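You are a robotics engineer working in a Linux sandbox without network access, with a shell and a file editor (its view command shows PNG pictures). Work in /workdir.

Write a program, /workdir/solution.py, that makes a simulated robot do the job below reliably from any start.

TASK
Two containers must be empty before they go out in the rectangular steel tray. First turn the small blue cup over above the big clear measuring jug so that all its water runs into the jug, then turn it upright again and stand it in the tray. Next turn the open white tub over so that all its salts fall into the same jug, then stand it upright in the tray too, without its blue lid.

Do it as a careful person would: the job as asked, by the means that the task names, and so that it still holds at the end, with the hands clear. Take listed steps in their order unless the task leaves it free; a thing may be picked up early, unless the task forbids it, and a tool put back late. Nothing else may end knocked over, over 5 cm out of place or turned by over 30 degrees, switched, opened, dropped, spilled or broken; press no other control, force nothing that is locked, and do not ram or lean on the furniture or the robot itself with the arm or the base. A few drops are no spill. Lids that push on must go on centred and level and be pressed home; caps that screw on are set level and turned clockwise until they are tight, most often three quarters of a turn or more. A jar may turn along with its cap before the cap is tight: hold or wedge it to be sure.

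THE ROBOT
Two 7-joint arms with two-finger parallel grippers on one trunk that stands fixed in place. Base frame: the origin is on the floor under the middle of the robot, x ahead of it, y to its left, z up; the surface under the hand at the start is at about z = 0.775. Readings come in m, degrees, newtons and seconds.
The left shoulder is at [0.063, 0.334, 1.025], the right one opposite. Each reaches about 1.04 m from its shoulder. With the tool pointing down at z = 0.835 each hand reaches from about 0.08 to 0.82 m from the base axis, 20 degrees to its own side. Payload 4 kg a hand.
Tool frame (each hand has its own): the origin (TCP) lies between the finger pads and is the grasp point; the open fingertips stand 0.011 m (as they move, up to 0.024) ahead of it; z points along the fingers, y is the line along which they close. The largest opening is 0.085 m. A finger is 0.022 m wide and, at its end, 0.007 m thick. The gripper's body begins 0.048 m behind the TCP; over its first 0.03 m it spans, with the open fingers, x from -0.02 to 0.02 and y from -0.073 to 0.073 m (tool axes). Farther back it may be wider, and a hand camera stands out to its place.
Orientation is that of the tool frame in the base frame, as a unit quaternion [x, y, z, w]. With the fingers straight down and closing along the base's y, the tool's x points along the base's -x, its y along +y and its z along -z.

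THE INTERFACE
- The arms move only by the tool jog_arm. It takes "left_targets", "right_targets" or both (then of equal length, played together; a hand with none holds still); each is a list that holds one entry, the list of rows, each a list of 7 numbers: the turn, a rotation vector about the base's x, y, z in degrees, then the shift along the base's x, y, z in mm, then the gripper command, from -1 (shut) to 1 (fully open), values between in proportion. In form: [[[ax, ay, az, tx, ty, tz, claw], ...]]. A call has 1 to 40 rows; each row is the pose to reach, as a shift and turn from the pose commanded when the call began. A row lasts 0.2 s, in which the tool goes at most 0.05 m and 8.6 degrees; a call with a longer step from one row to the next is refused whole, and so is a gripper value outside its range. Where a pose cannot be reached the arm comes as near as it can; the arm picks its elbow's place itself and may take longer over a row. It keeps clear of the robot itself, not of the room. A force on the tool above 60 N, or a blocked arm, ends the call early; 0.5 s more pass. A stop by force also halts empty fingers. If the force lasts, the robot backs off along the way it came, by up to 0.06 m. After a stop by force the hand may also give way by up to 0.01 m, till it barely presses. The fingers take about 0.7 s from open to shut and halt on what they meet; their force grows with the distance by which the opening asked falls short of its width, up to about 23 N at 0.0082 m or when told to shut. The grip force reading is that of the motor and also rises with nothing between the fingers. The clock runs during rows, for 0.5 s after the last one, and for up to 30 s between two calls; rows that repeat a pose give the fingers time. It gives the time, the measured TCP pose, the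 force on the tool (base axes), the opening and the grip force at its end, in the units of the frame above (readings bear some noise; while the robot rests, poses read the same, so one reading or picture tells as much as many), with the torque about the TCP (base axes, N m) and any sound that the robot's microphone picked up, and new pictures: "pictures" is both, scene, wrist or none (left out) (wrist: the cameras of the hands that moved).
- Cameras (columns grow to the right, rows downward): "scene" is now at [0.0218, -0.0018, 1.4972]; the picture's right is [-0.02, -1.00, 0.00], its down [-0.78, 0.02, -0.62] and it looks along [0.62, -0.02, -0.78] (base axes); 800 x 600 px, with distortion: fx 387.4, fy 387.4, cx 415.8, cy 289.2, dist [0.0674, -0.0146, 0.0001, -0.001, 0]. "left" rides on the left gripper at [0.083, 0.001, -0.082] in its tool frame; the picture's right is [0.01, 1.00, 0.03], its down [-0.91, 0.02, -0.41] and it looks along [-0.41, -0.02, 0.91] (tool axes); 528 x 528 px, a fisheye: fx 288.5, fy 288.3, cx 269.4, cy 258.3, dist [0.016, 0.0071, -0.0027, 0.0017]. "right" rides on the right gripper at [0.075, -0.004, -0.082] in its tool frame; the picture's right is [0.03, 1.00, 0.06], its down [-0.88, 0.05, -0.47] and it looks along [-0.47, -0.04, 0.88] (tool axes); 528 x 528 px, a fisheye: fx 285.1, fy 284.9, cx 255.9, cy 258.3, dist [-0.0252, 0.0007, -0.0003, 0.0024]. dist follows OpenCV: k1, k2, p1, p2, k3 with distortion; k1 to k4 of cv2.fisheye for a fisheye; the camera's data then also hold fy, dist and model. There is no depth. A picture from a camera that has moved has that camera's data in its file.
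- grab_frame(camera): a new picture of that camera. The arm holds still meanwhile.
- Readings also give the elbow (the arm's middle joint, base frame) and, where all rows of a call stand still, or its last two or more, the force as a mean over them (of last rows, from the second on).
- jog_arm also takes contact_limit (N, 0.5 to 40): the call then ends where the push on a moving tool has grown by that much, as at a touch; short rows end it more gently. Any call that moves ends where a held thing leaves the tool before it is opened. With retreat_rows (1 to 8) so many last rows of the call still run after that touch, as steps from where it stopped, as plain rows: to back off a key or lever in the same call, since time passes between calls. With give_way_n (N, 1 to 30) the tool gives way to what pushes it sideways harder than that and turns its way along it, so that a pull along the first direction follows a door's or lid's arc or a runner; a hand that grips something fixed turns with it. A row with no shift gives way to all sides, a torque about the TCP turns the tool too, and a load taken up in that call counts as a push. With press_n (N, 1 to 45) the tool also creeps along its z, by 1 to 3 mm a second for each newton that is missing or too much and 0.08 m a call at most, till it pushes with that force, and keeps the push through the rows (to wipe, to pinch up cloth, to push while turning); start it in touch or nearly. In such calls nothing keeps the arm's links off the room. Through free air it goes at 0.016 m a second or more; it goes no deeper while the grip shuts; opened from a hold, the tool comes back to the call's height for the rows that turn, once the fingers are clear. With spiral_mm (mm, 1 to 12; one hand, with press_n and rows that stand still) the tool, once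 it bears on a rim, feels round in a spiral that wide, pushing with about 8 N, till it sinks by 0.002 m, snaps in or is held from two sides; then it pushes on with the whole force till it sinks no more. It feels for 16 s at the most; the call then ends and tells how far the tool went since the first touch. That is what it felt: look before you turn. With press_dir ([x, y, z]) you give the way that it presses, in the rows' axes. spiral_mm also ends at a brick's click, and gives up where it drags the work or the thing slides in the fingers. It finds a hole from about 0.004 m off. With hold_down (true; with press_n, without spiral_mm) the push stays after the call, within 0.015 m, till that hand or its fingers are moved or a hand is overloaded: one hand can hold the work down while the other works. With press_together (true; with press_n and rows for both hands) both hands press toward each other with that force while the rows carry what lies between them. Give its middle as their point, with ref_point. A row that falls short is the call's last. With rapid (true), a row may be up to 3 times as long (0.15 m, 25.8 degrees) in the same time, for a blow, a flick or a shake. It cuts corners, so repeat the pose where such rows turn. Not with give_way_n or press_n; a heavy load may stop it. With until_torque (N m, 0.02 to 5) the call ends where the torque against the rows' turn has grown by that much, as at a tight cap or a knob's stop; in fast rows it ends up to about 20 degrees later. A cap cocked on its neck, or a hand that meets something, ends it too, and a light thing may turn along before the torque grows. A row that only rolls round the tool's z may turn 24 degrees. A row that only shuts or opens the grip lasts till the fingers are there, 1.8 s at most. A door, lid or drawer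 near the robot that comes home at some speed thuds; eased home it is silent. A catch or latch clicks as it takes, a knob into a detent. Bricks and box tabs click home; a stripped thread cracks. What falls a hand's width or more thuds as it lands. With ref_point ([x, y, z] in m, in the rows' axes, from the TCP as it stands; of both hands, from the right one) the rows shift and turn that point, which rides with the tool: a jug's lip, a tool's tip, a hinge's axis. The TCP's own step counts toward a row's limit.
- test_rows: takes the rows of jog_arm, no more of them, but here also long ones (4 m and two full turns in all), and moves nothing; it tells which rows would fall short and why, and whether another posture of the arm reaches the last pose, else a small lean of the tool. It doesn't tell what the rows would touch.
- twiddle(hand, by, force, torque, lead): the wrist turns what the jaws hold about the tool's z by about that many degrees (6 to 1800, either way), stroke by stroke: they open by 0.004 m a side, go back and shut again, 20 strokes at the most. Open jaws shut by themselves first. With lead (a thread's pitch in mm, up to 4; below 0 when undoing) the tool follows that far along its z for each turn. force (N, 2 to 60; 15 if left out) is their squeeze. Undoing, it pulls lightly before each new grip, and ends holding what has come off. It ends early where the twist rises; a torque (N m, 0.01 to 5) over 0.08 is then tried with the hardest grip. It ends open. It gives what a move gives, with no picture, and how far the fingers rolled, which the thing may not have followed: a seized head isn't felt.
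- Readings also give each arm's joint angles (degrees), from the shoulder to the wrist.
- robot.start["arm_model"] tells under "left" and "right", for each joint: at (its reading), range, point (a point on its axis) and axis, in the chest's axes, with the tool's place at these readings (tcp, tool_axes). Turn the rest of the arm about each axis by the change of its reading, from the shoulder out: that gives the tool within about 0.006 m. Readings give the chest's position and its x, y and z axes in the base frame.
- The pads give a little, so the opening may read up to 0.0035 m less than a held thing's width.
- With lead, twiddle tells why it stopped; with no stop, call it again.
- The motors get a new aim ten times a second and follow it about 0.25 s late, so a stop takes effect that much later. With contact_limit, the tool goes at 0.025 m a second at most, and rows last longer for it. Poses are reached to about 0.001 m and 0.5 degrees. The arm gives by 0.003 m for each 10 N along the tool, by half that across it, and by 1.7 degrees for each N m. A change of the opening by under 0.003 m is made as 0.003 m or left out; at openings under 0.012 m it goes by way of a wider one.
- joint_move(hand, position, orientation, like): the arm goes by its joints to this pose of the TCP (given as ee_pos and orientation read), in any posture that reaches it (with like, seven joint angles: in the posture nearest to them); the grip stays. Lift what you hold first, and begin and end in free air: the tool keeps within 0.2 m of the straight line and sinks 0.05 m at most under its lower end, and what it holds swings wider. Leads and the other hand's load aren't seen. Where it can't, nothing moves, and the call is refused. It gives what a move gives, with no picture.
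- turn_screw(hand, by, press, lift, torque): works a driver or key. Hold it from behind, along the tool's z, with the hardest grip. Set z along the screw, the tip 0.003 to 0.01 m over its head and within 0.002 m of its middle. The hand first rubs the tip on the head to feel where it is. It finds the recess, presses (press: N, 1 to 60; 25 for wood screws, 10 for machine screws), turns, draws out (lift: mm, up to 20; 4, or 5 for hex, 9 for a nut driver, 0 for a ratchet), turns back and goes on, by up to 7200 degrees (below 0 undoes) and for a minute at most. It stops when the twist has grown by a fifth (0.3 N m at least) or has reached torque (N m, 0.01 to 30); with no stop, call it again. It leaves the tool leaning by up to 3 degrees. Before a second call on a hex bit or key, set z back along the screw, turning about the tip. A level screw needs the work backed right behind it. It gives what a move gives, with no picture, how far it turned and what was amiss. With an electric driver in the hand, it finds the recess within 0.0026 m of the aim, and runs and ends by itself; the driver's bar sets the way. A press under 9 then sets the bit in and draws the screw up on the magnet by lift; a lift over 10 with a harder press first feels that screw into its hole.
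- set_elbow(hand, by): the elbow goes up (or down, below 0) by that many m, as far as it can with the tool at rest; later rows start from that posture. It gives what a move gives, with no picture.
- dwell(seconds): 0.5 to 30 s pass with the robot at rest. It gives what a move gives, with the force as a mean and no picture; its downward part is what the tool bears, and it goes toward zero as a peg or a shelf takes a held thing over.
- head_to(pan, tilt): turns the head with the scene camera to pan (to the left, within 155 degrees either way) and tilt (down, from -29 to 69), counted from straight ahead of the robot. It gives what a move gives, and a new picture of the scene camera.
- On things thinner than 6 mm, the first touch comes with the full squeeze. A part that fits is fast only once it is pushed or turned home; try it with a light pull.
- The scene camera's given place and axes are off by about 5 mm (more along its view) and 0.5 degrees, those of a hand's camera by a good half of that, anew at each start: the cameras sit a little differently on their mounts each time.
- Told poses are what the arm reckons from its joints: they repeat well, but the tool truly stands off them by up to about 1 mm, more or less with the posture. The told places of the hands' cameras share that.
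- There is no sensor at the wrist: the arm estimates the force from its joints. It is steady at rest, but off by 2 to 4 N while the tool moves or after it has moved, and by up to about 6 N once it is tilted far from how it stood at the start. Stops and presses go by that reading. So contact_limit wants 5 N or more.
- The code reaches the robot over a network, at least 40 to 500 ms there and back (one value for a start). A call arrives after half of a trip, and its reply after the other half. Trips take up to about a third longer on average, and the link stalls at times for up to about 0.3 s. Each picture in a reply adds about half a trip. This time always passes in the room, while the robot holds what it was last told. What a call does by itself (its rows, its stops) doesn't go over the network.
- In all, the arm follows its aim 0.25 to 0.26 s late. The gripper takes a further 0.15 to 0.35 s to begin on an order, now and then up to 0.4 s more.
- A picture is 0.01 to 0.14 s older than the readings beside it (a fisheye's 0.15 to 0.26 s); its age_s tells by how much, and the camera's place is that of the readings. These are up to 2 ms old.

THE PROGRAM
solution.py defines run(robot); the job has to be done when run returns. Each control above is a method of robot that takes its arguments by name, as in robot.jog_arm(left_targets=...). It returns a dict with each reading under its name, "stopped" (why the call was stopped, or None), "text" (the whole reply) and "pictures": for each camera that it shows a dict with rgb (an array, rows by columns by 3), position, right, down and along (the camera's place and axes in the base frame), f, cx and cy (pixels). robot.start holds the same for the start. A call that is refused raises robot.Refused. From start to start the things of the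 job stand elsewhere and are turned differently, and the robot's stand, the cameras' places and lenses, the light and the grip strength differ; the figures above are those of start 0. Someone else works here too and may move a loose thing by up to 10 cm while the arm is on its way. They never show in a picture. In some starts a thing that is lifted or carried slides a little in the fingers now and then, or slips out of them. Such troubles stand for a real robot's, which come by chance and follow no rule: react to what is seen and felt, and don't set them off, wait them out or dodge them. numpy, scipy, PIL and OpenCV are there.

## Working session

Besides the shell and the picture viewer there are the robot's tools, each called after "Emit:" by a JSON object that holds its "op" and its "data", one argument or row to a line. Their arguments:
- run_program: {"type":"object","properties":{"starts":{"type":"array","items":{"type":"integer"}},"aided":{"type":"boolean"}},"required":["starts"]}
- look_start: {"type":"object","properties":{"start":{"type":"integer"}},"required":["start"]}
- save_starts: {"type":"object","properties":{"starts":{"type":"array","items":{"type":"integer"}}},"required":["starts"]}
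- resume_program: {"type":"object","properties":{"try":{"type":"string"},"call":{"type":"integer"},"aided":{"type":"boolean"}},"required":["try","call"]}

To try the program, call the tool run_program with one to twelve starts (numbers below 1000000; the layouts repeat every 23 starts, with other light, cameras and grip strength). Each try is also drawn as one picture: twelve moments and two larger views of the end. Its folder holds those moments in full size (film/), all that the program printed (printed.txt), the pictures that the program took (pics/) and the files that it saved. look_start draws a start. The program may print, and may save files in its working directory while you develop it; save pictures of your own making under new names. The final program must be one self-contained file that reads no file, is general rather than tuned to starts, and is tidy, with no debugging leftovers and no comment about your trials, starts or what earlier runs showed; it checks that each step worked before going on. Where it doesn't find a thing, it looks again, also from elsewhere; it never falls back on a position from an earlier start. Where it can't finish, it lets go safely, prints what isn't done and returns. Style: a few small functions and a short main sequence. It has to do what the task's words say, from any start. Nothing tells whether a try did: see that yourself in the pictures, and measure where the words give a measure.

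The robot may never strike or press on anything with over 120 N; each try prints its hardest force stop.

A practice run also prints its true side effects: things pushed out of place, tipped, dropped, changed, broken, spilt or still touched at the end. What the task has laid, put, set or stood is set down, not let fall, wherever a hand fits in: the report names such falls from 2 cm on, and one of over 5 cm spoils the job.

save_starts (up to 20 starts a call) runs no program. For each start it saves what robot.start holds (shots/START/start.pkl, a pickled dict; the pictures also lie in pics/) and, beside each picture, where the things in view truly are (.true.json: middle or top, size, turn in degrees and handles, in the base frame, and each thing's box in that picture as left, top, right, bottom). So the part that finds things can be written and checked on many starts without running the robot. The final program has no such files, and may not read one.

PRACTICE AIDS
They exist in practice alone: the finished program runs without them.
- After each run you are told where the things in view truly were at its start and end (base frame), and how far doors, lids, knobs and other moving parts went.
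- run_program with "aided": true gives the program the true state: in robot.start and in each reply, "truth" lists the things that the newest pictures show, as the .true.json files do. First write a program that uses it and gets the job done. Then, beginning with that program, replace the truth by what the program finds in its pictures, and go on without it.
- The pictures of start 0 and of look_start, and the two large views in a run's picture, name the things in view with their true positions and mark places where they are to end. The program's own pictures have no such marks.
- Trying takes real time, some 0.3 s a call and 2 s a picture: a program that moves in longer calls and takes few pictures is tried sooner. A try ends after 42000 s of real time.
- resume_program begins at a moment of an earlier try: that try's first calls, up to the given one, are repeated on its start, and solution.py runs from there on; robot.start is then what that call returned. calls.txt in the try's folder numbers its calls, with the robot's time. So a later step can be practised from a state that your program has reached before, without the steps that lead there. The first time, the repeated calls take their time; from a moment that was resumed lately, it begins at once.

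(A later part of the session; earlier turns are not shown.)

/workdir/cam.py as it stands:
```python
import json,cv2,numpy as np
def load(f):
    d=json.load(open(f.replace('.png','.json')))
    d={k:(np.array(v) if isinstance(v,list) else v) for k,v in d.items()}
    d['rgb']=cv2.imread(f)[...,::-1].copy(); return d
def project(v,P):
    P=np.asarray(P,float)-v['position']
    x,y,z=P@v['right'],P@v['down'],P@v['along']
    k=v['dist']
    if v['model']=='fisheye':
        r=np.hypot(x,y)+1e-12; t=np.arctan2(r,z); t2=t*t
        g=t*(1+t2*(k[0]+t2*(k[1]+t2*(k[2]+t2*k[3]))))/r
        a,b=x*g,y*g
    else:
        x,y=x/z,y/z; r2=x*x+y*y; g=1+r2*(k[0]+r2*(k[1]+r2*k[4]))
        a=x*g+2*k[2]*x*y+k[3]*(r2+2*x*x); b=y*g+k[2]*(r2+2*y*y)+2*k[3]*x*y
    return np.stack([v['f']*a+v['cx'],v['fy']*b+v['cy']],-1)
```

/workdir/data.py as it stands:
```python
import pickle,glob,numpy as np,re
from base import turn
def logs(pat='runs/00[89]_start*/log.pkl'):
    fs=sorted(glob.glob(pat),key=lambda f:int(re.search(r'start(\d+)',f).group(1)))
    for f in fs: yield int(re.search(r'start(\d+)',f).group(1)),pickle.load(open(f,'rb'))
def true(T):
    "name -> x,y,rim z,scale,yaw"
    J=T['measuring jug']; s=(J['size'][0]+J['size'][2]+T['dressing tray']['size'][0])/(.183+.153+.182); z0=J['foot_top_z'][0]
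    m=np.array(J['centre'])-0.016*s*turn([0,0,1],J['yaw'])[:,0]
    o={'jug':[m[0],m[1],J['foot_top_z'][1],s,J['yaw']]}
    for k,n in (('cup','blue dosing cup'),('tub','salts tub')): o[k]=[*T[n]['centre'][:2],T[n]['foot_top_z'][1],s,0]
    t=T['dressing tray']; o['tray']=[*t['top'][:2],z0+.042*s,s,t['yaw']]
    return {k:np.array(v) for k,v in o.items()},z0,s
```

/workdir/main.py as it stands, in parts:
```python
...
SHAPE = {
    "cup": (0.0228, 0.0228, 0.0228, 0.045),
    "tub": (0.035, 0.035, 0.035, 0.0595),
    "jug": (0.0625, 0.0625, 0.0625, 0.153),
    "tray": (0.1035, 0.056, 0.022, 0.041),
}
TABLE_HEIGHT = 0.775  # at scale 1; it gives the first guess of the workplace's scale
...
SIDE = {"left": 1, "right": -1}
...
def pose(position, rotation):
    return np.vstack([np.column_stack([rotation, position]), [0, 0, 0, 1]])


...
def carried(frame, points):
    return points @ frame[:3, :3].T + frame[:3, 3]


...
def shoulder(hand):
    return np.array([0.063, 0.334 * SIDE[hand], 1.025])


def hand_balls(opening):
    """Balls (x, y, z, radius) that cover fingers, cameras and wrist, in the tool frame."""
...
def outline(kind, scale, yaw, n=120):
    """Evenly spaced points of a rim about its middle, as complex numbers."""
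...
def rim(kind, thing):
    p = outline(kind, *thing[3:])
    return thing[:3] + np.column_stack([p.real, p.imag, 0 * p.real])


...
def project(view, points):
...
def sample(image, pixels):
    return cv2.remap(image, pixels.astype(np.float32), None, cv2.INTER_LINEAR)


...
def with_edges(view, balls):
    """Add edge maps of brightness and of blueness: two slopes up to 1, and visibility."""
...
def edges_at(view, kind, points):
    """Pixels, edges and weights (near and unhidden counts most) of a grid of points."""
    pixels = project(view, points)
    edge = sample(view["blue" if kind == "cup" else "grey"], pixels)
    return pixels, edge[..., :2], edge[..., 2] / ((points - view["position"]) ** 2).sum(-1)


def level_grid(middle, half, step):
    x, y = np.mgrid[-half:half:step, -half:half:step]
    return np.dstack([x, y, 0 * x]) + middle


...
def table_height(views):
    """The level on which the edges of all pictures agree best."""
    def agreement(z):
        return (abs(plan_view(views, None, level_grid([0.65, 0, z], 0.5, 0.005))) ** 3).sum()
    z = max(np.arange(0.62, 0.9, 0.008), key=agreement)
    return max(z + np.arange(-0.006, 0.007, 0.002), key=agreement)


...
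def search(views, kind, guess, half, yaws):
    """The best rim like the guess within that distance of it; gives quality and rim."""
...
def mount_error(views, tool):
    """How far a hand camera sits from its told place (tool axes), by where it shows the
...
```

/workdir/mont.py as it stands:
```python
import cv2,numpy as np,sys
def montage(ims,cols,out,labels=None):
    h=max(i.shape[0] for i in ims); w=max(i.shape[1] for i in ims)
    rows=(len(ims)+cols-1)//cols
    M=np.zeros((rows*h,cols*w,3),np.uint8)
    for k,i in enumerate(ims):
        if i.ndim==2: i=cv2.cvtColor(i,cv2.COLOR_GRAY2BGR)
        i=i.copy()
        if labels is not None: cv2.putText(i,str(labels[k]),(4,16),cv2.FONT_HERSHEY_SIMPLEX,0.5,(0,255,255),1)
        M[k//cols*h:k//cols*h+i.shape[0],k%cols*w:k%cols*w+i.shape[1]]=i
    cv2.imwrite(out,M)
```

```bash
cd /workdir && cat vis.py && cat exp2.py && ls runs
```

```text
import cv2, numpy as np
from scipy.optimize import minimize
from cam import project
from base import turn
# half length, half width, corner radius, height
SHAPE={'cup':(.0228,.0228,.0228,.045),'tub':(.035,.035,.035,.0595),'jug':(.063,.063,.063,.153),'tray':(.1035,.056,.022,.041)}
def edges(pic):
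    rgb=pic['rgb'].astype(np.float32)
    log=np.log(rgb+.25*np.median(rgb)+1)
    out={}
    for name,img,sg in (('grey',log.mean(2),.8),('blue',log[...,2]-log[...,0],1.2)):
        img=cv2.GaussianBlur(img,(0,0),sg)
        g=np.dstack([cv2.Sobel(img,-1,1,0),cv2.Sobel(img,-1,0,1)])
        p=(g**2).sum(2)
        out[name]=g/np.sqrt(cv2.dilate(p,np.ones((5,5)))+3*np.median(p))[...,None]
    return dict(pic,**out)
def sample(img,uv):
    return cv2.remap(img,uv.astype(np.float32),None,cv2.INTER_LINEAR)
def grid(z,step,box=(.15,1.1,-.62,.62)):
    x,y=np.mgrid[box[0]:box[1]:step,box[2]:box[3]:step]
    return np.dstack([x,y,np.full_like(x,z)])
def plan_view(v,ch,P):
    uv=project(v,P); g=sample(v[ch],uv)
    a,b=((g*d).sum(2) for d in np.gradient(uv,axis=(0,1)))
    e=(a+1j*b)**2
    return e/(abs(e)+1e-9)*(g**2).sum(2)
def table_height(views):
    def agree(z):
        F=[plan_view(v,'grey',grid(z,.004)) for v in views]
        return (abs(sum(F))**2-sum(abs(f)**2 for f in F)).sum()
    zs=np.arange(.64,.86,.005); sc=np.array([agree(z) for z in zs])
    z=zs[sc.argmax()]
    return max(z+np.arange(-.004,.0041,.001),key=agree),sc[abs(zs-z)>.015].max()/sc.max()
def outline(kind,s,yaw,n=120):
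    a,b,r,_=np.array(SHAPE[kind])*s
    t=(np.arange(400)+.5)*np.pi/200
    p=r*np.exp(1j*t)+(a-r)*np.sign(np.cos(t))+1j*(b-r)*np.sign(np.sin(t))
    p=np.append(p,p[0]); l=np.append(0,np.cumsum(abs(np.diff(p))))
    return np.interp(np.arange(n)*l[-1]/n,l,p)*np.exp(1j*np.radians(yaw))
def rim(kind,x,y,z,s,yaw):
    p=outline(kind,s,yaw); return np.c_[x+p.real,y+p.imag,np.full(len(p),z)]
def match(v,kind,P):
    uv=project(v,P); t=np.roll(uv,1,0)-np.roll(uv,-1,0); t/=np.linalg.norm(t,axis=1,keepdims=True)
    g=sample(v['blue' if kind=='cup' else 'grey'],uv[None])[0]
    return ((g**2).sum(1)-2*(g*t).sum(1)**2).mean()
def search(views,kind,z0,s,step=.002,box=(.15,1.1,-.62,.62)):
    P=grid(z0+SHAPE[kind][3]*s,step,box)
    F=sum(plan_view(v,'blue' if kind=='cup' else 'grey',P) for v in views)/len(views)
    F=np.fft.fft2(F); best=[]
    yaws=range(0,180,3) if kind=='tray' else [0]
    for yaw in yaws:
        p=outline(kind,s,yaw,300)/step; n=-(np.roll(p,1)-np.roll(p,-1))**2; K=np.zeros_like(F)
        np.add.at(K,(np.rint(p.real).astype(int),np.rint(p.imag).astype(int)),n/abs(n)/len(p))
        best.append(cv2.GaussianBlur(np.fft.ifft2(F*np.fft.fft2(K).conj()).real,(0,0),1))
    S=np.array(best); out=[]
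    for _ in range(3):
        k,i,j=np.unravel_index(S.argmax(),S.shape)
        out.append((S[k,i,j],np.array([*P[i,j],s,yaws[k]])))
        S[:,max(0,i-15):i+15,max(0,j-15):j+15]=0
    return out
def refine(views,kind,p,free=(1,1,1,1,1)):
    d=np.array([.002,.002,.003,.03,2*(kind=='tray')])*free; idx=np.flatnonzero(d); D=np.diag(d)[idx]
    f=lambda u:-np.mean([match(v,kind,P) for P in [rim(kind,*(p+u@D))] for v in views])
    r=minimize(f,np.zeros(len(idx)),method='Nelder-Mead',options=dict(initial_simplex=np.vstack([np.zeros(len(idx)),np.eye(len(idx))]),xatol=.03,fatol=1e-3))
    return -r.fun,p+r.x@D
def mount_error(views,X,tip=.011,hw=.011,gap=.0425):
    "views of one hand camera (last one at tool pose X), open fingers"
    v=views[-1]; g=cv2.GaussianBlur(sum(w['grey'] for w in views),(0,0),1)/len(views)
    C=np.array([[-hw,gap,tip-.03],[-hw,gap,tip],[hw,gap,tip],[hw,gap+.006,tip]])
    def score(D):
        total=0
        for sg in (1,-1):
            for a,b in zip(C,C[1:]):
                uv=project(v,(np.linspace(a,b,10)[1:-1]*[1,sg,1]-D[:,None])@X[:3,:3].T+X[:3,3])
                t=uv[0,-1]-uv[0,0]
                total=total+(sample(g,uv)@[t[1],-t[0]]).mean(1)*sg/np.linalg.norm(t)
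        return total/6
    best=np.zeros(3)
    for step in (.001,.0002):
        D=best+step*np.mgrid[-9:10,-9:10,-9:10].reshape(3,-1).T
        S=score(D); best=D[S.argmax()]
    return best,S.max()
def run(robot):
    b=Bot(robot)
    T={t['name']:t for t in robot.start['truth']}
    J=T['measuring jug']; s=J['size'][2]/0.153; z0=J['foot_top_z'][0]
    mouth=np.array(J['centre'])-0.016*s*turn([0,0,1],J['yaw'])[:,0]; mouth[2]=J['foot_top_z'][1]
    for h,y,yw in (('left',.25,-30),('right',-.35,0)):
        q=list(robot.start[h+'_joint angles']); q[6]=0; q[0]=0
        b.last=robot.joint_move(hand=h,position=[0.45,y,1.1 if h=='left' else 1.25],orientation=Rot.from_matrix(aim(yw,65)).as_quat().tolist(),like=q)
    h='left'; phi=42; yaw=-60
    V=pose(mouth+[-0.02,0.02,0.06],aim(-45,55))
    b.move(h,[V]); b.move(h,[V]); b.pic(h)
    C=T['blue dosing cup']; r=C['size'][1]/2; H=C['size'][2]; up=0.018
    g=np.array([*C['centre'][:2],z0+H-up]); R=aim(yaw,phi)
    b.move(h,[pose(g-0.05*R[:,2]+[0,0,.17],R),pose(g-0.05*R[:,2]+[0,0,.02],R)],claw=1)
    b.move(h,[pose(g,R)],step=0.015)
    b.move(h,[pose(g,R)],claw=(2*r-0.007)/0.0425-1)
    P=pour_path(yaw,phi,1,mouth,r,H,up,beta=BETA,back=BACK)
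    b.move(h,[pose([g[0],g[1],P[0][2,3]+.02],R),P[0]],step=0.02)
    b.move(h,P[1:13],step=0.01,deg=6)
    b.move(h,P[14::STRIDE],step=0.03,deg=8.5,pictures='wrist')
    robot.dwell(seconds=2)
    b.move(h,P[::-3])
    b.move(h,[pose([g[0],g[1],P[0][2,3]+.02],R),pose(g,R)],pictures='wrist')
    b.move(h,[pose(g,R)],claw=1)
    b.move(h,[pose(g+[0,0,.2],R),V]); b.move(h,[V]); b.pic(h)
003_start0
004_start0
005_start0
006_start0
007_start0
008_start0
008_start1
008_start10
008_start11
008_start2
008_start3
008_start4
008_start5
008_start6
008_start7
008_start8
008_start9
009_start12
009_start13
009_start14
009_start15
009_start16
009_start17
009_start18
009_start19
009_start20
009_start21
009_start22
009_start57
010_start24
010_start26
010_start27
010_start28
010_start29
010_start30
010_start33
010_start34
010_start36
010_start37
010_start38
010_start42
```

```bash
cd /workdir && cat > t5.py <<'EOF'
import sys,time
from main import *
from data import logs,true
from mont import montage
def tool_of(now,h): return pose(now[h+'_ee_pos'],Rotation.from_quat(now[h+'_orientation']).as_matrix())
for st,log in logs('runs/010_start%s/log.pkl'%sys.argv[1]):
    T,z0,s=true(log[-1][4])
    ims=[]
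    for tag,cam,pic,now,_ in log[1:]:
        im=pic['rgb'][...,::-1].copy()
        for k,t in T.items():
            for p in project(pic,rim(k,t))[::6]: cv2.circle(im,p.astype(int).tolist(),1,(0,0,255),-1)
        ims.append(cv2.resize(im,(440,440)) if cam!='scene' else cv2.resize(im,(440,330)))
    montage(ims,4,'v/a.png')
    print(log[1][2].keys(), log[1][3].keys())
EOF
python3 t5.py 33
```

```text
dict_keys(['position', 'right', 'down', 'along', 'f', 'cx', 'cy', 'fy', 'dist', 'model', 'age_s', 'rgb']) dict_keys(['stopped', 'clock', 'left_ee_pos', 'left_orientation', 'left_contact_force', 'left_torque', 'left_opening', 'left_grip_force', 'left_joint angles', 'left_elbow', 'right_ee_pos', 'right_orientation', 'right_contact_force', 'right_torque', 'right_opening', 'right_grip_force', 'right_joint angles', 'right_elbow', 'chest position', 'chest axes', 'head pan, tilt'])
```

View /workdir/v/a.png

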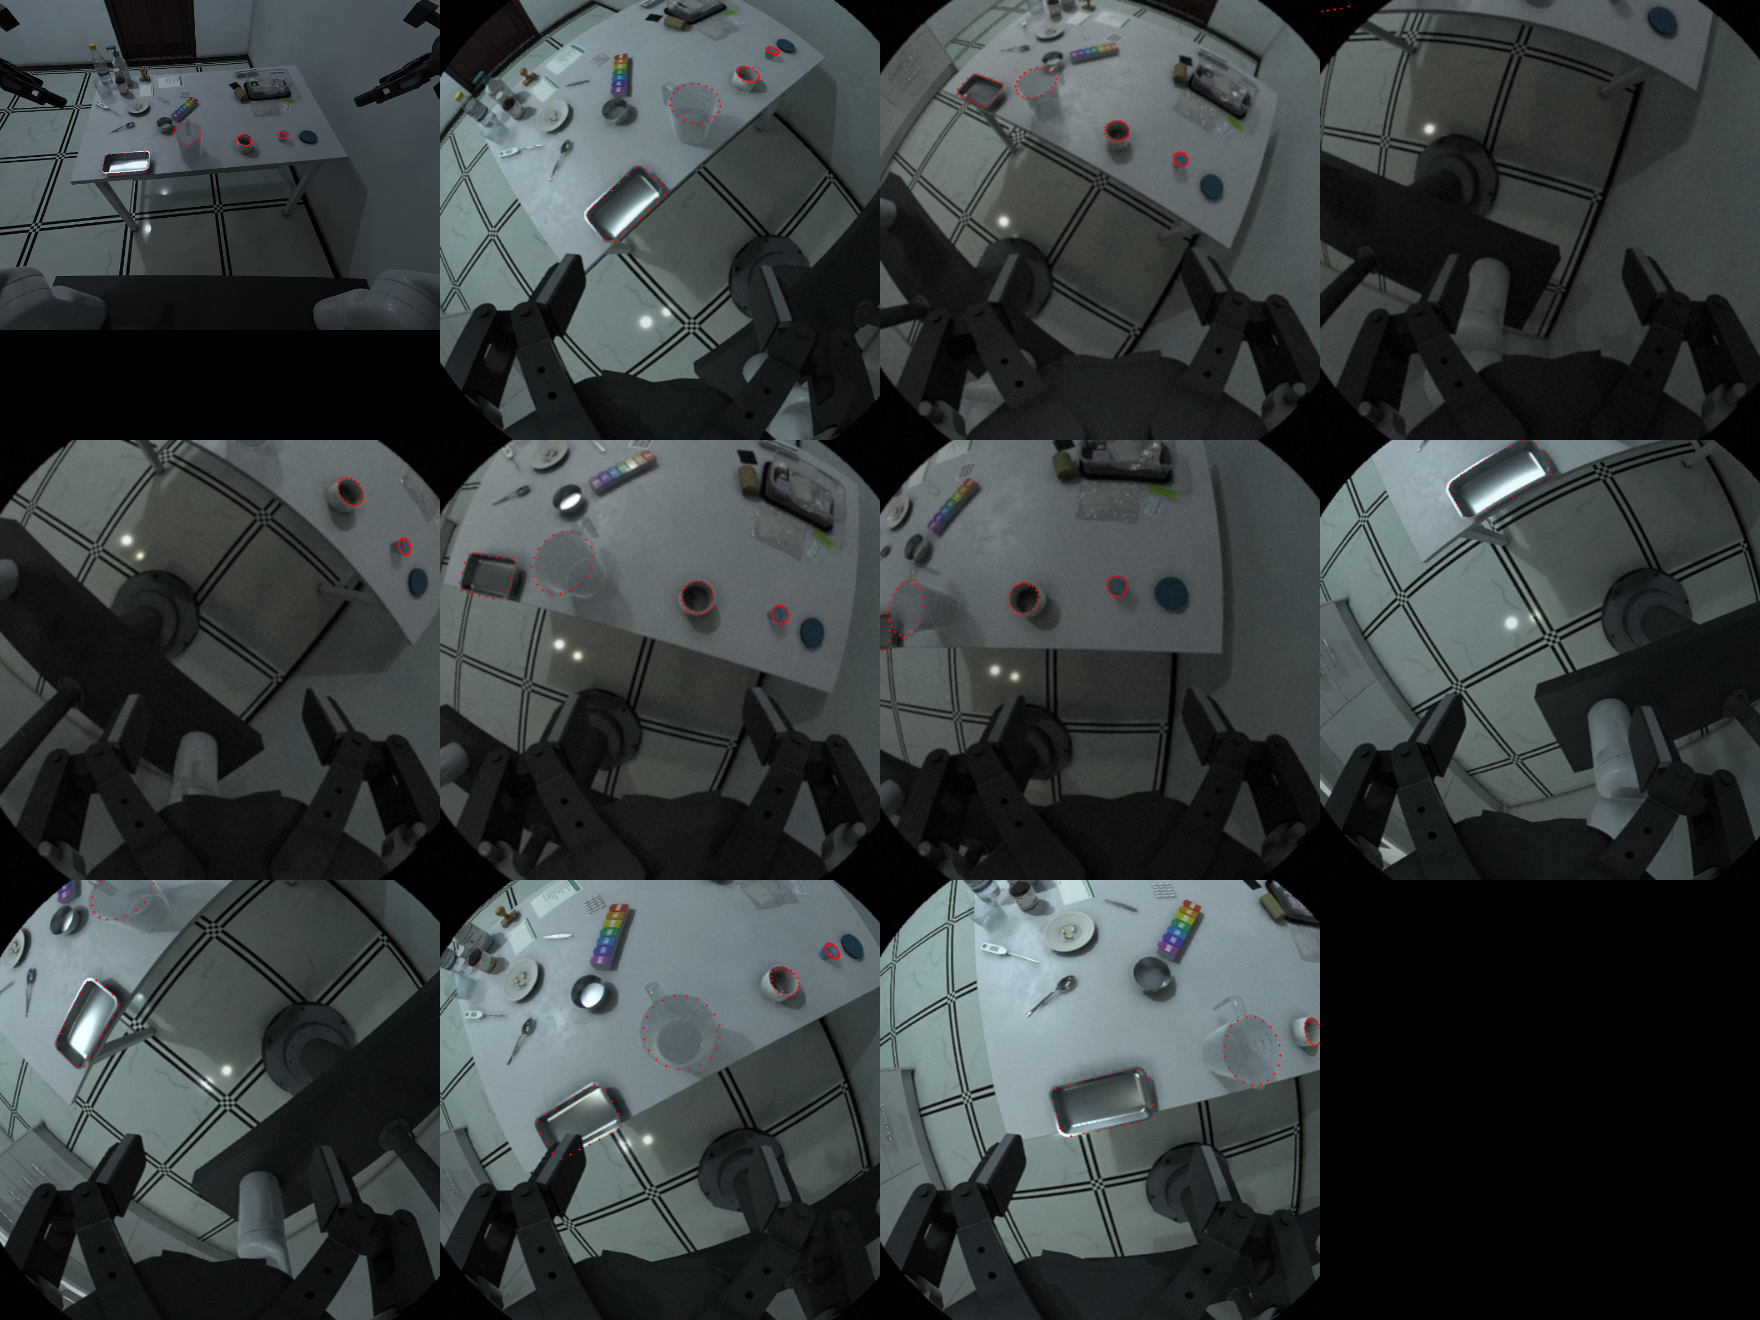

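```bash
cd /workdir && cat > prep.py <<'EOF'
from main import *
from data import logs,true
def tool_of(now,h): return pose(now[h+'_ee_pos'],Rotation.from_quat(now[h+'_orientation']).as_matrix())
def balls_of(now):
    out=[]
    for h in SIDE:
        X=tool_of(now,h); b=hand_balls(now[h+'_opening']); b[:,:3]=carried(X,b[:,:3]); out.append(b)
        w=b[-1,:3]; e=np.array(now[h+'_elbow'])
        for a,c in ((w,e),(e,shoulder(h))):
            out.append(np.c_[np.linspace(a,c,8),np.full(8,.05)])
    return np.vstack(out)
def views_of(log,cal=True,tags=None):
    ent=[e for e in log[1:]]
    mount={}
    for h in SIDE:
        E=[e for e in ent if e[1]==h and e[0] in('park','near')]
        mount[h]=mount_error([{k:np.array(v) if isinstance(v,list) else v for k,v in e[2].items()} for e in E],tool_of(E[-1][3],h))*cal
    out=[]
    for tag,cam,pic,now,T in ent:
        if tags and tag not in tags: continue
        v={k:np.array(v) if isinstance(v,list) else v for k,v in pic.items()}
        if cam in SIDE: v['position']=v['position']+tool_of(now,cam)[:3,:3]@mount[cam]
        v=with_edges(v,balls_of(now)); v.update(tag=tag,cam=cam,T=T,now=now); out.append(v)
    return out,mount
EOF
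cat > t6.py <<'EOF'
import sys,time
from prep import *
np.set_printoptions(precision=1,suppress=True)
for st,log in logs(sys.argv[1]):
    T,z0,s=true([e for e in log[1:] if e[0]=='near'][-1][4])
    t0=time.time(); V,m=views_of(log,tags=('park','near')); t1=time.time()
    z=table_height(V); t2=time.time(); sg=z/TABLE_HEIGHT
    line='%2d dz %5.1f ds %5.1f%% |'%(st,1000*(z-z0),100*(sg/s-1))
    for k in SHAPE:
        q,th=search(V,k,np.array([.62,0,z+SHAPE[k][3]*sg,sg,0]),.55,90)
        line+=' %s %.2f e%5.1f'%(k,q,1000*np.linalg.norm(th[:2]-T[k][:2]))
    print(line,'yaw %.0f'%((th[4]-T['tray'][4]+90)%180-90),'t %.1f %.1f %.1f'%(t1-t0,t2-t1,time.time()-t2),flush=True)
EOF
python3 t6.py 'runs/010_start*/log.pkl'
```

```text
24 dz   2.0 ds   0.6% | cup 0.48 e  1.9 tub 0.29 e160.9 jug 0.19 e  0.8 tray 0.32 e  4.1 yaw 0 t 1.2 4.3 5.9
26 dz   0.0 ds   0.3% | cup 0.54 e  1.5 tub 0.28 e113.0 jug 0.20 e  1.6 tray 0.34 e  2.5 yaw -0 t 1.2 4.3 5.3
27 dz   1.0 ds  -1.2% | cup 0.60 e  1.6 tub 0.41 e  0.5 jug 0.10 e  0.9 tray 0.32 e  4.4 yaw 0 t 1.2 6.1 5.3
28 dz   2.0 ds   0.5% | cup 0.55 e  1.1 tub 0.31 e  1.6 jug 0.21 e  1.9 tray 0.31 e  5.8 yaw -1 t 1.3 4.7 6.0
29 dz  -1.0 ds  -0.2% | cup 0.48 e  0.5 tub 0.41 e  2.2 jug 0.20 e  2.6 tray 0.30 e  3.6 yaw -1 t 1.1 4.3 6.2
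30 dz   0.0 ds   0.0% | cup 0.63 e  1.5 tub 0.37 e  0.4 jug 0.17 e  1.0 tray 0.31 e  4.9 yaw -0 t 1.1 3.8 5.0
33 dz   2.0 ds  -0.2% | cup 0.52 e  1.0 tub 0.42 e  1.4 jug 0.20 e  2.0 tray 0.34 e  2.6 yaw 0 t 0.9 3.8 6.0
34 dz   3.0 ds  -0.5% | cup 0.50 e  0.7 tub 0.42 e  0.8 jug 0.13 e  0.3 tray 0.35 e  4.7 yaw -0 t 1.2 3.6 4.8
36 dz  -1.0 ds  -1.7% | cup 0.54 e  2.5 tub 0.31 e  1.9 jug 0.17 e  2.8 tray 0.36 e  1.5 yaw -0 t 1.2 4.5 5.0
37 dz   1.0 ds   1.1% | cup 0.59 e  0.8 tub 0.34 e  0.5 jug 0.17 e  1.8 tray 0.29 e  4.9 yaw 0 t 0.8 3.6 4.7
38 dz   1.0 ds   0.6% | cup 0.60 e  0.7 tub 0.38 e  1.9 jug 0.15 e  1.6 tray 0.34 e  3.9 yaw 0 t 1.0 4.0 4.2
42 dz  -1.0 ds  -1.5% | cup 0.54 e  1.9 tub 0.48 e  3.1 jug 0.17 e  7.4 tray 0.38 e  1.8 yaw -0 t 0.7 3.5 3.8
```

```bash
cd /workdir && cat > t7.py <<'EOF'
import sys,time
from prep import *
from mont import montage
np.set_printoptions(precision=2,suppress=True,linewidth=200)
kind=sys.argv[2]; name={'tub':'salts tub','cup':'blue dosing cup','jug':'measuring jug','tray':'dressing tray'}[kind]
ims=[];lab=[]
for st,log in logs(sys.argv[1]):
    V,m=views_of(log)
    for v in V:
        if v['tag'].endswith('low') and kind in v['tag'] or v['tag'].endswith('high') and kind in v['tag']:
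            T,z0,s=true(v['T']); t=T[kind]; half=SHAPE[kind][0]*1.4*s
            g=level_grid(t[:3],half,half/110)[:220,:220]
            im=sample(v['rgb'],project(v,g))[...,::-1].astype(float); im=(im*230/np.percentile(im,98)).clip(0,255).astype(np.uint8).copy()
            for p in outline(kind,s,t[4])[::10]/half*110+110+110j: cv2.circle(im,(int(round(p.imag)),int(round(p.real))),1,(0,0,255),-1)
            ims.append(im); lab.append('%d %s'%(st,v['tag'][-4:]))
montage(ims,8,'v/a.png',lab)
EOF
python3 t7.py 'runs/00[89]_start*/log.pkl' tub
```

```text
(no output)
```

View /workdir/v/a.png

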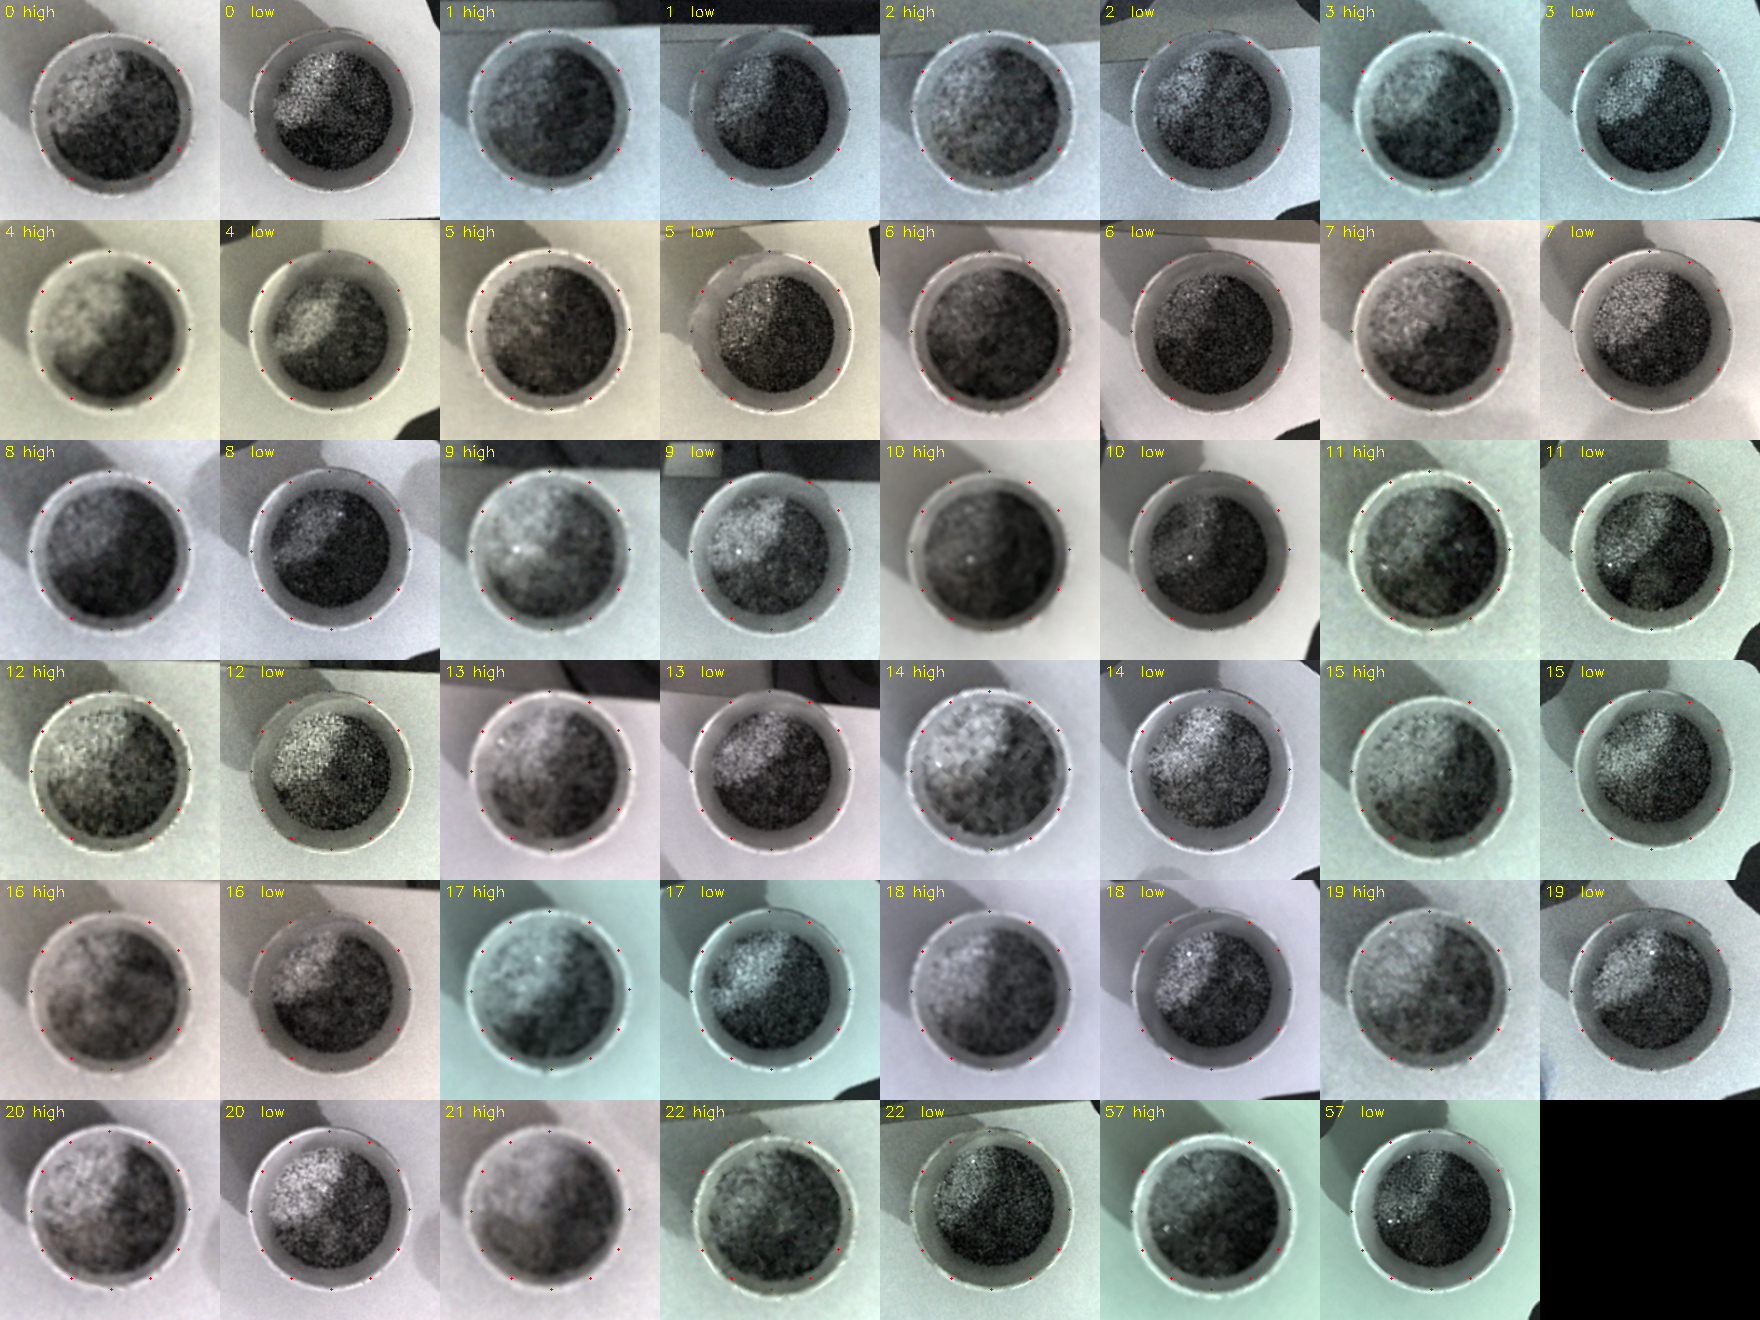

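```bash
cd /workdir && cat > t8.py <<'EOF'
import sys,time,main
from prep import *
np.set_printoptions(precision=2,suppress=True,linewidth=200)
def signed(views,kind,thing):
    tot=np.zeros(2);W=0; points=rim(kind,thing)[None]
    for view in views:
        (pixels,),(edge,),(weight,)=edges_at(view,kind,points)
        tangent=(np.roll(pixels,1,0)-np.roll(pixels,-1,0))@[1,1j]
        edge=(edge@[1,1j])*abs(tangent)/(tangent+1e-9)
        tot+=[(weight*np.minimum(edge.imag,0)**2).sum(),(weight*np.maximum(edge.imag,0)**2).sum()];W+=weight.sum()
    return tot/W
drs=np.arange(-.006,.0041,.0005)
res={}
for st,log in logs('runs/0[01][089]_start*/log.pkl'):
    V,m=views_of(log)
    for kind in SHAPE:
        for grp in ('high','low','near'):
            if grp=='near' and len(V)>11: continue
            vs=[v for v in V if v['tag']=='near'] if grp=='near' else [v for v in V if kind in v['tag'] and v['tag'].endswith(grp)]
            if not vs: continue
            T,z0,s=true(vs[-1]['T']); S=SHAPE[kind]; row=[]
            for dr in drs:
                SHAPE[kind]=(S[0]+dr,S[1]+dr,S[2]+dr,S[3]); row.append(signed(vs,kind,T[kind]))
            SHAPE[kind]=S
            res.setdefault((kind,grp),[]).append(row)
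print(drs*1000)
for k in sorted(res):
    print(k); print(np.mean(res[k],0).T)
EOF
python3 t8.py; python3 t7.py 'runs/00[89]_start*/log.pkl' tray
```

```text
[-6.  -5.5 -5.  -4.5 -4.  -3.5 -3.  -2.5 -2.  -1.5 -1.  -0.5  0.   0.5  1.   1.5  2.   2.5  3.   3.5  4. ]
('cup', 'high')
[[0.03 0.03 0.04 0.04 0.07 0.1  0.16 0.25 0.35 0.46 0.56 0.63 0.67 0.66 0.59 0.5  0.39 0.29 0.2  0.13 0.08]
 [0.13 0.09 0.05 0.02 0.01 0.   0.   0.   0.   0.   0.   0.   0.   0.   0.   0.   0.   0.   0.   0.   0.  ]]
('cup', 'low')
[[0.1  0.09 0.06 0.03 0.02 0.02 0.05 0.1  0.17 0.28 0.38 0.46 0.5  0.48 0.41 0.31 0.2  0.11 0.06 0.03 0.02]
 [0.08 0.09 0.11 0.12 0.12 0.12 0.11 0.07 0.04 0.02 0.   0.   0.   0.   0.   0.   0.   0.   0.01 0.01 0.02]]
('cup', 'near')
[[0.13 0.15 0.18 0.22 0.27 0.32 0.38 0.43 0.49 0.54 0.58 0.6  0.59 0.57 0.54 0.49 0.43 0.37 0.31 0.26 0.22]
 [0.02 0.02 0.02 0.02 0.01 0.01 0.01 0.01 0.01 0.01 0.01 0.01 0.01 0.01 0.01 0.01 0.01 0.01 0.01 0.01 0.01]]
('jug', 'high')
[[0.07 0.06 0.05 0.05 0.06 0.07 0.08 0.1  0.12 0.15 0.18 0.21 0.23 0.23 0.23 0.21 0.18 0.13 0.09 0.06 0.05]
 [0.04 0.04 0.05 0.05 0.06 0.08 0.09 0.1  0.1  0.09 0.08 0.07 0.05 0.05 0.04 0.03 0.03 0.03 0.03 0.03 0.03]]
('jug', 'low')
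[[0.05 0.04 0.04 0.04 0.04 0.06 0.11 0.17 0.22 0.23 0.23 0.25 0.28 0.27 0.24 0.19 0.15 0.11 0.07 0.05 0.03]
 [0.04 0.05 0.05 0.05 0.05 0.04 0.03 0.03 0.03 0.03 0.04 0.05 0.04 0.04 0.03 0.03 0.03 0.03 0.03 0.03 0.03]]
('jug', 'near')
[[0.08 0.08 0.08 0.07 0.07 0.08 0.08 0.09 0.11 0.13 0.14 0.16 0.18 0.2  0.21 0.2  0.19 0.17 0.15 0.13 0.11]
 [0.04 0.05 0.05 0.06 0.06 0.07 0.08 0.09 0.1  0.1  0.1  0.09 0.08 0.07 0.07 0.06 0.05 0.05 0.04 0.04 0.04]]
('tray', 'high')
[[0.13 0.17 0.22 0.27 0.31 0.33 0.32 0.29 0.26 0.22 0.19 0.18 0.19 0.21 0.23 0.25 0.25 0.23 0.2  0.16 0.13]
 [0.04 0.05 0.07 0.09 0.1  0.1  0.11 0.1  0.09 0.07 0.06 0.07 0.08 0.09 0.11 0.12 0.13 0.12 0.11 0.1  0.08]]
('tray', 'low')
[[0.08 0.09 0.12 0.19 0.28 0.35 0.33 0.24 0.14 0.1  0.08 0.09 0.12 0.19 0.28 0.34 0.31 0.22 0.14 0.09 0.07]
 [0.04 0.04 0.05 0.06 0.07 0.08 0.08 0.06 0.04 0.02 0.02 0.03 0.04 0.07 0.1  0.13 0.13 0.11 0.07 0.04 0.02]]
('tray', 'near')
[[0.18 0.21 0.25 0.28 0.3  0.32 0.32 0.32 0.31 0.29 0.27 0.25 0.23 0.21 0.2  0.18 0.17 0.15 0.14 0.13 0.12]
 [0.09 0.09 0.09 0.09 0.09 0.08 0.08 0.07 0.07 0.07 0.08 0.09 0.1  0.12 0.14 0.15 0.17 0.17 0.17 0.17 0.15]]
('tub', 'high')
[[0.39 0.39 0.36 0.31 0.26 0.22 0.2  0.21 0.24 0.29 0.33 0.34 0.31 0.27 0.21 0.16 0.11 0.08 0.05 0.04 0.04]
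 [0.   0.   0.   0.   0.   0.   0.   0.01 0.02 0.03 0.04 0.07 0.09 0.11 0.13 0.13 0.13 0.12 0.09 0.07 0.05]]
('tub', 'low')
[[0.24 0.26 0.29 0.3  0.27 0.22 0.17 0.15 0.16 0.22 0.29 0.33 0.33 0.3  0.23 0.16 0.1  0.07 0.05 0.05 0.07]
 [0.01 0.01 0.01 0.01 0.01 0.01 0.   0.   0.   0.01 0.01 0.03 0.08 0.12 0.14 0.12 0.1  0.07 0.06 0.03 0.02]]
('tub', 'near')
[[0.15 0.16 0.18 0.21 0.24 0.28 0.32 0.36 0.38 0.4  0.41 0.4  0.37 0.33 0.29 0.24 0.19 0.15 0.12 0.09 0.07]
 [0.01 0.01 0.01 0.01 0.01 0.01 0.01 0.01 0.01 0.02 0.03 0.04 0.05 0.06 0.08 0.08 0.09 0.09 0.09 0.08 0.08]]
```

View /workdir/v/a.png

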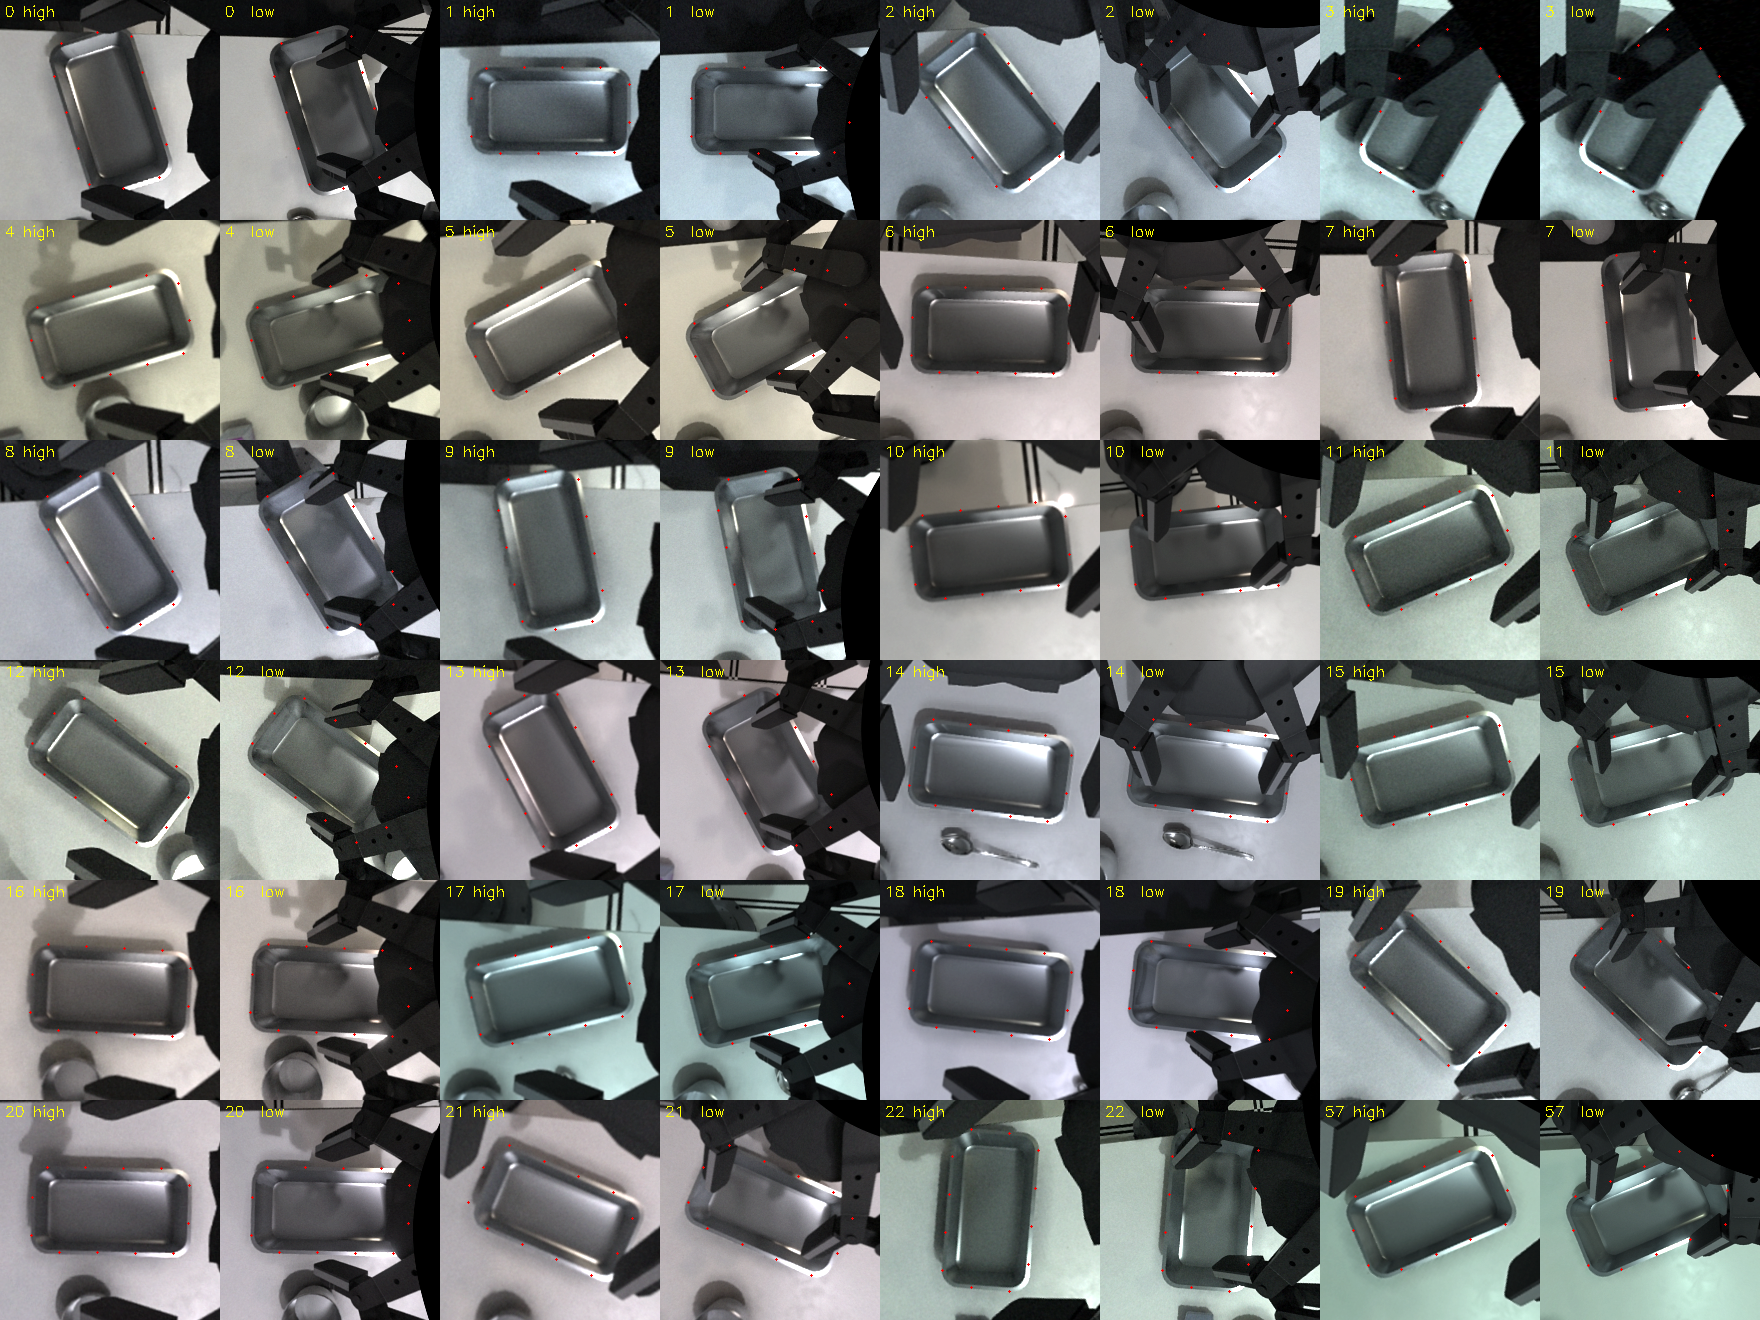

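```bash
cd /workdir && ls runs/004_start0/pics/*.png | wc -l && python3 - <<'EOF'
import glob,cv2
from mont import montage
fs=sorted(glob.glob('runs/004_start0/pics/*left.png'))
print(fs)
montage([cv2.resize(cv2.imread(f),(360,360)) for f in fs],5,'v/a.png',[f[-12:] for f in fs])
EOF
```

```text
55
['runs/004_start0/pics/000_left.png', 'runs/004_start0/pics/005_left.png', 'runs/004_start0/pics/006_left.png', 'runs/004_start0/pics/014_left.png', 'runs/004_start0/pics/015_left.png', 'runs/004_start0/pics/016_left.png', 'runs/004_start0/pics/017_left.png', 'runs/004_start0/pics/018_left.png', 'runs/004_start0/pics/019_left.png', 'runs/004_start0/pics/020_left.png', 'runs/004_start0/pics/021_left.png', 'runs/004_start0/pics/022_left.png', 'runs/004_start0/pics/023_left.png', 'runs/004_start0/pics/026_left.png', 'runs/004_start0/pics/028_left.png', 'runs/004_start0/pics/030_left.png', 'runs/004_start0/pics/031_left.png', 'runs/004_start0/pics/033_left.png', 'runs/004_start0/pics/040_left.png', 'runs/004_start0/pics/041_left.png', 'runs/004_start0/pics/042_left.png', 'runs/004_start0/pics/043_left.png', 'runs/004_start0/pics/044_left.png', 'runs/004_start0/pics/045_left.png', 'runs/004_start0/pics/046_left.png', 'runs/004_start0/pics/047_left.png', 'runs/004_start0/pics/048_left.png', 'runs/004_start0/pics/049_left.png', 'runs/004_start0/pics/052_left.png', 'runs/004_start0/pics/054_left.png', 'runs/004_start0/pics/056_left.png']
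```

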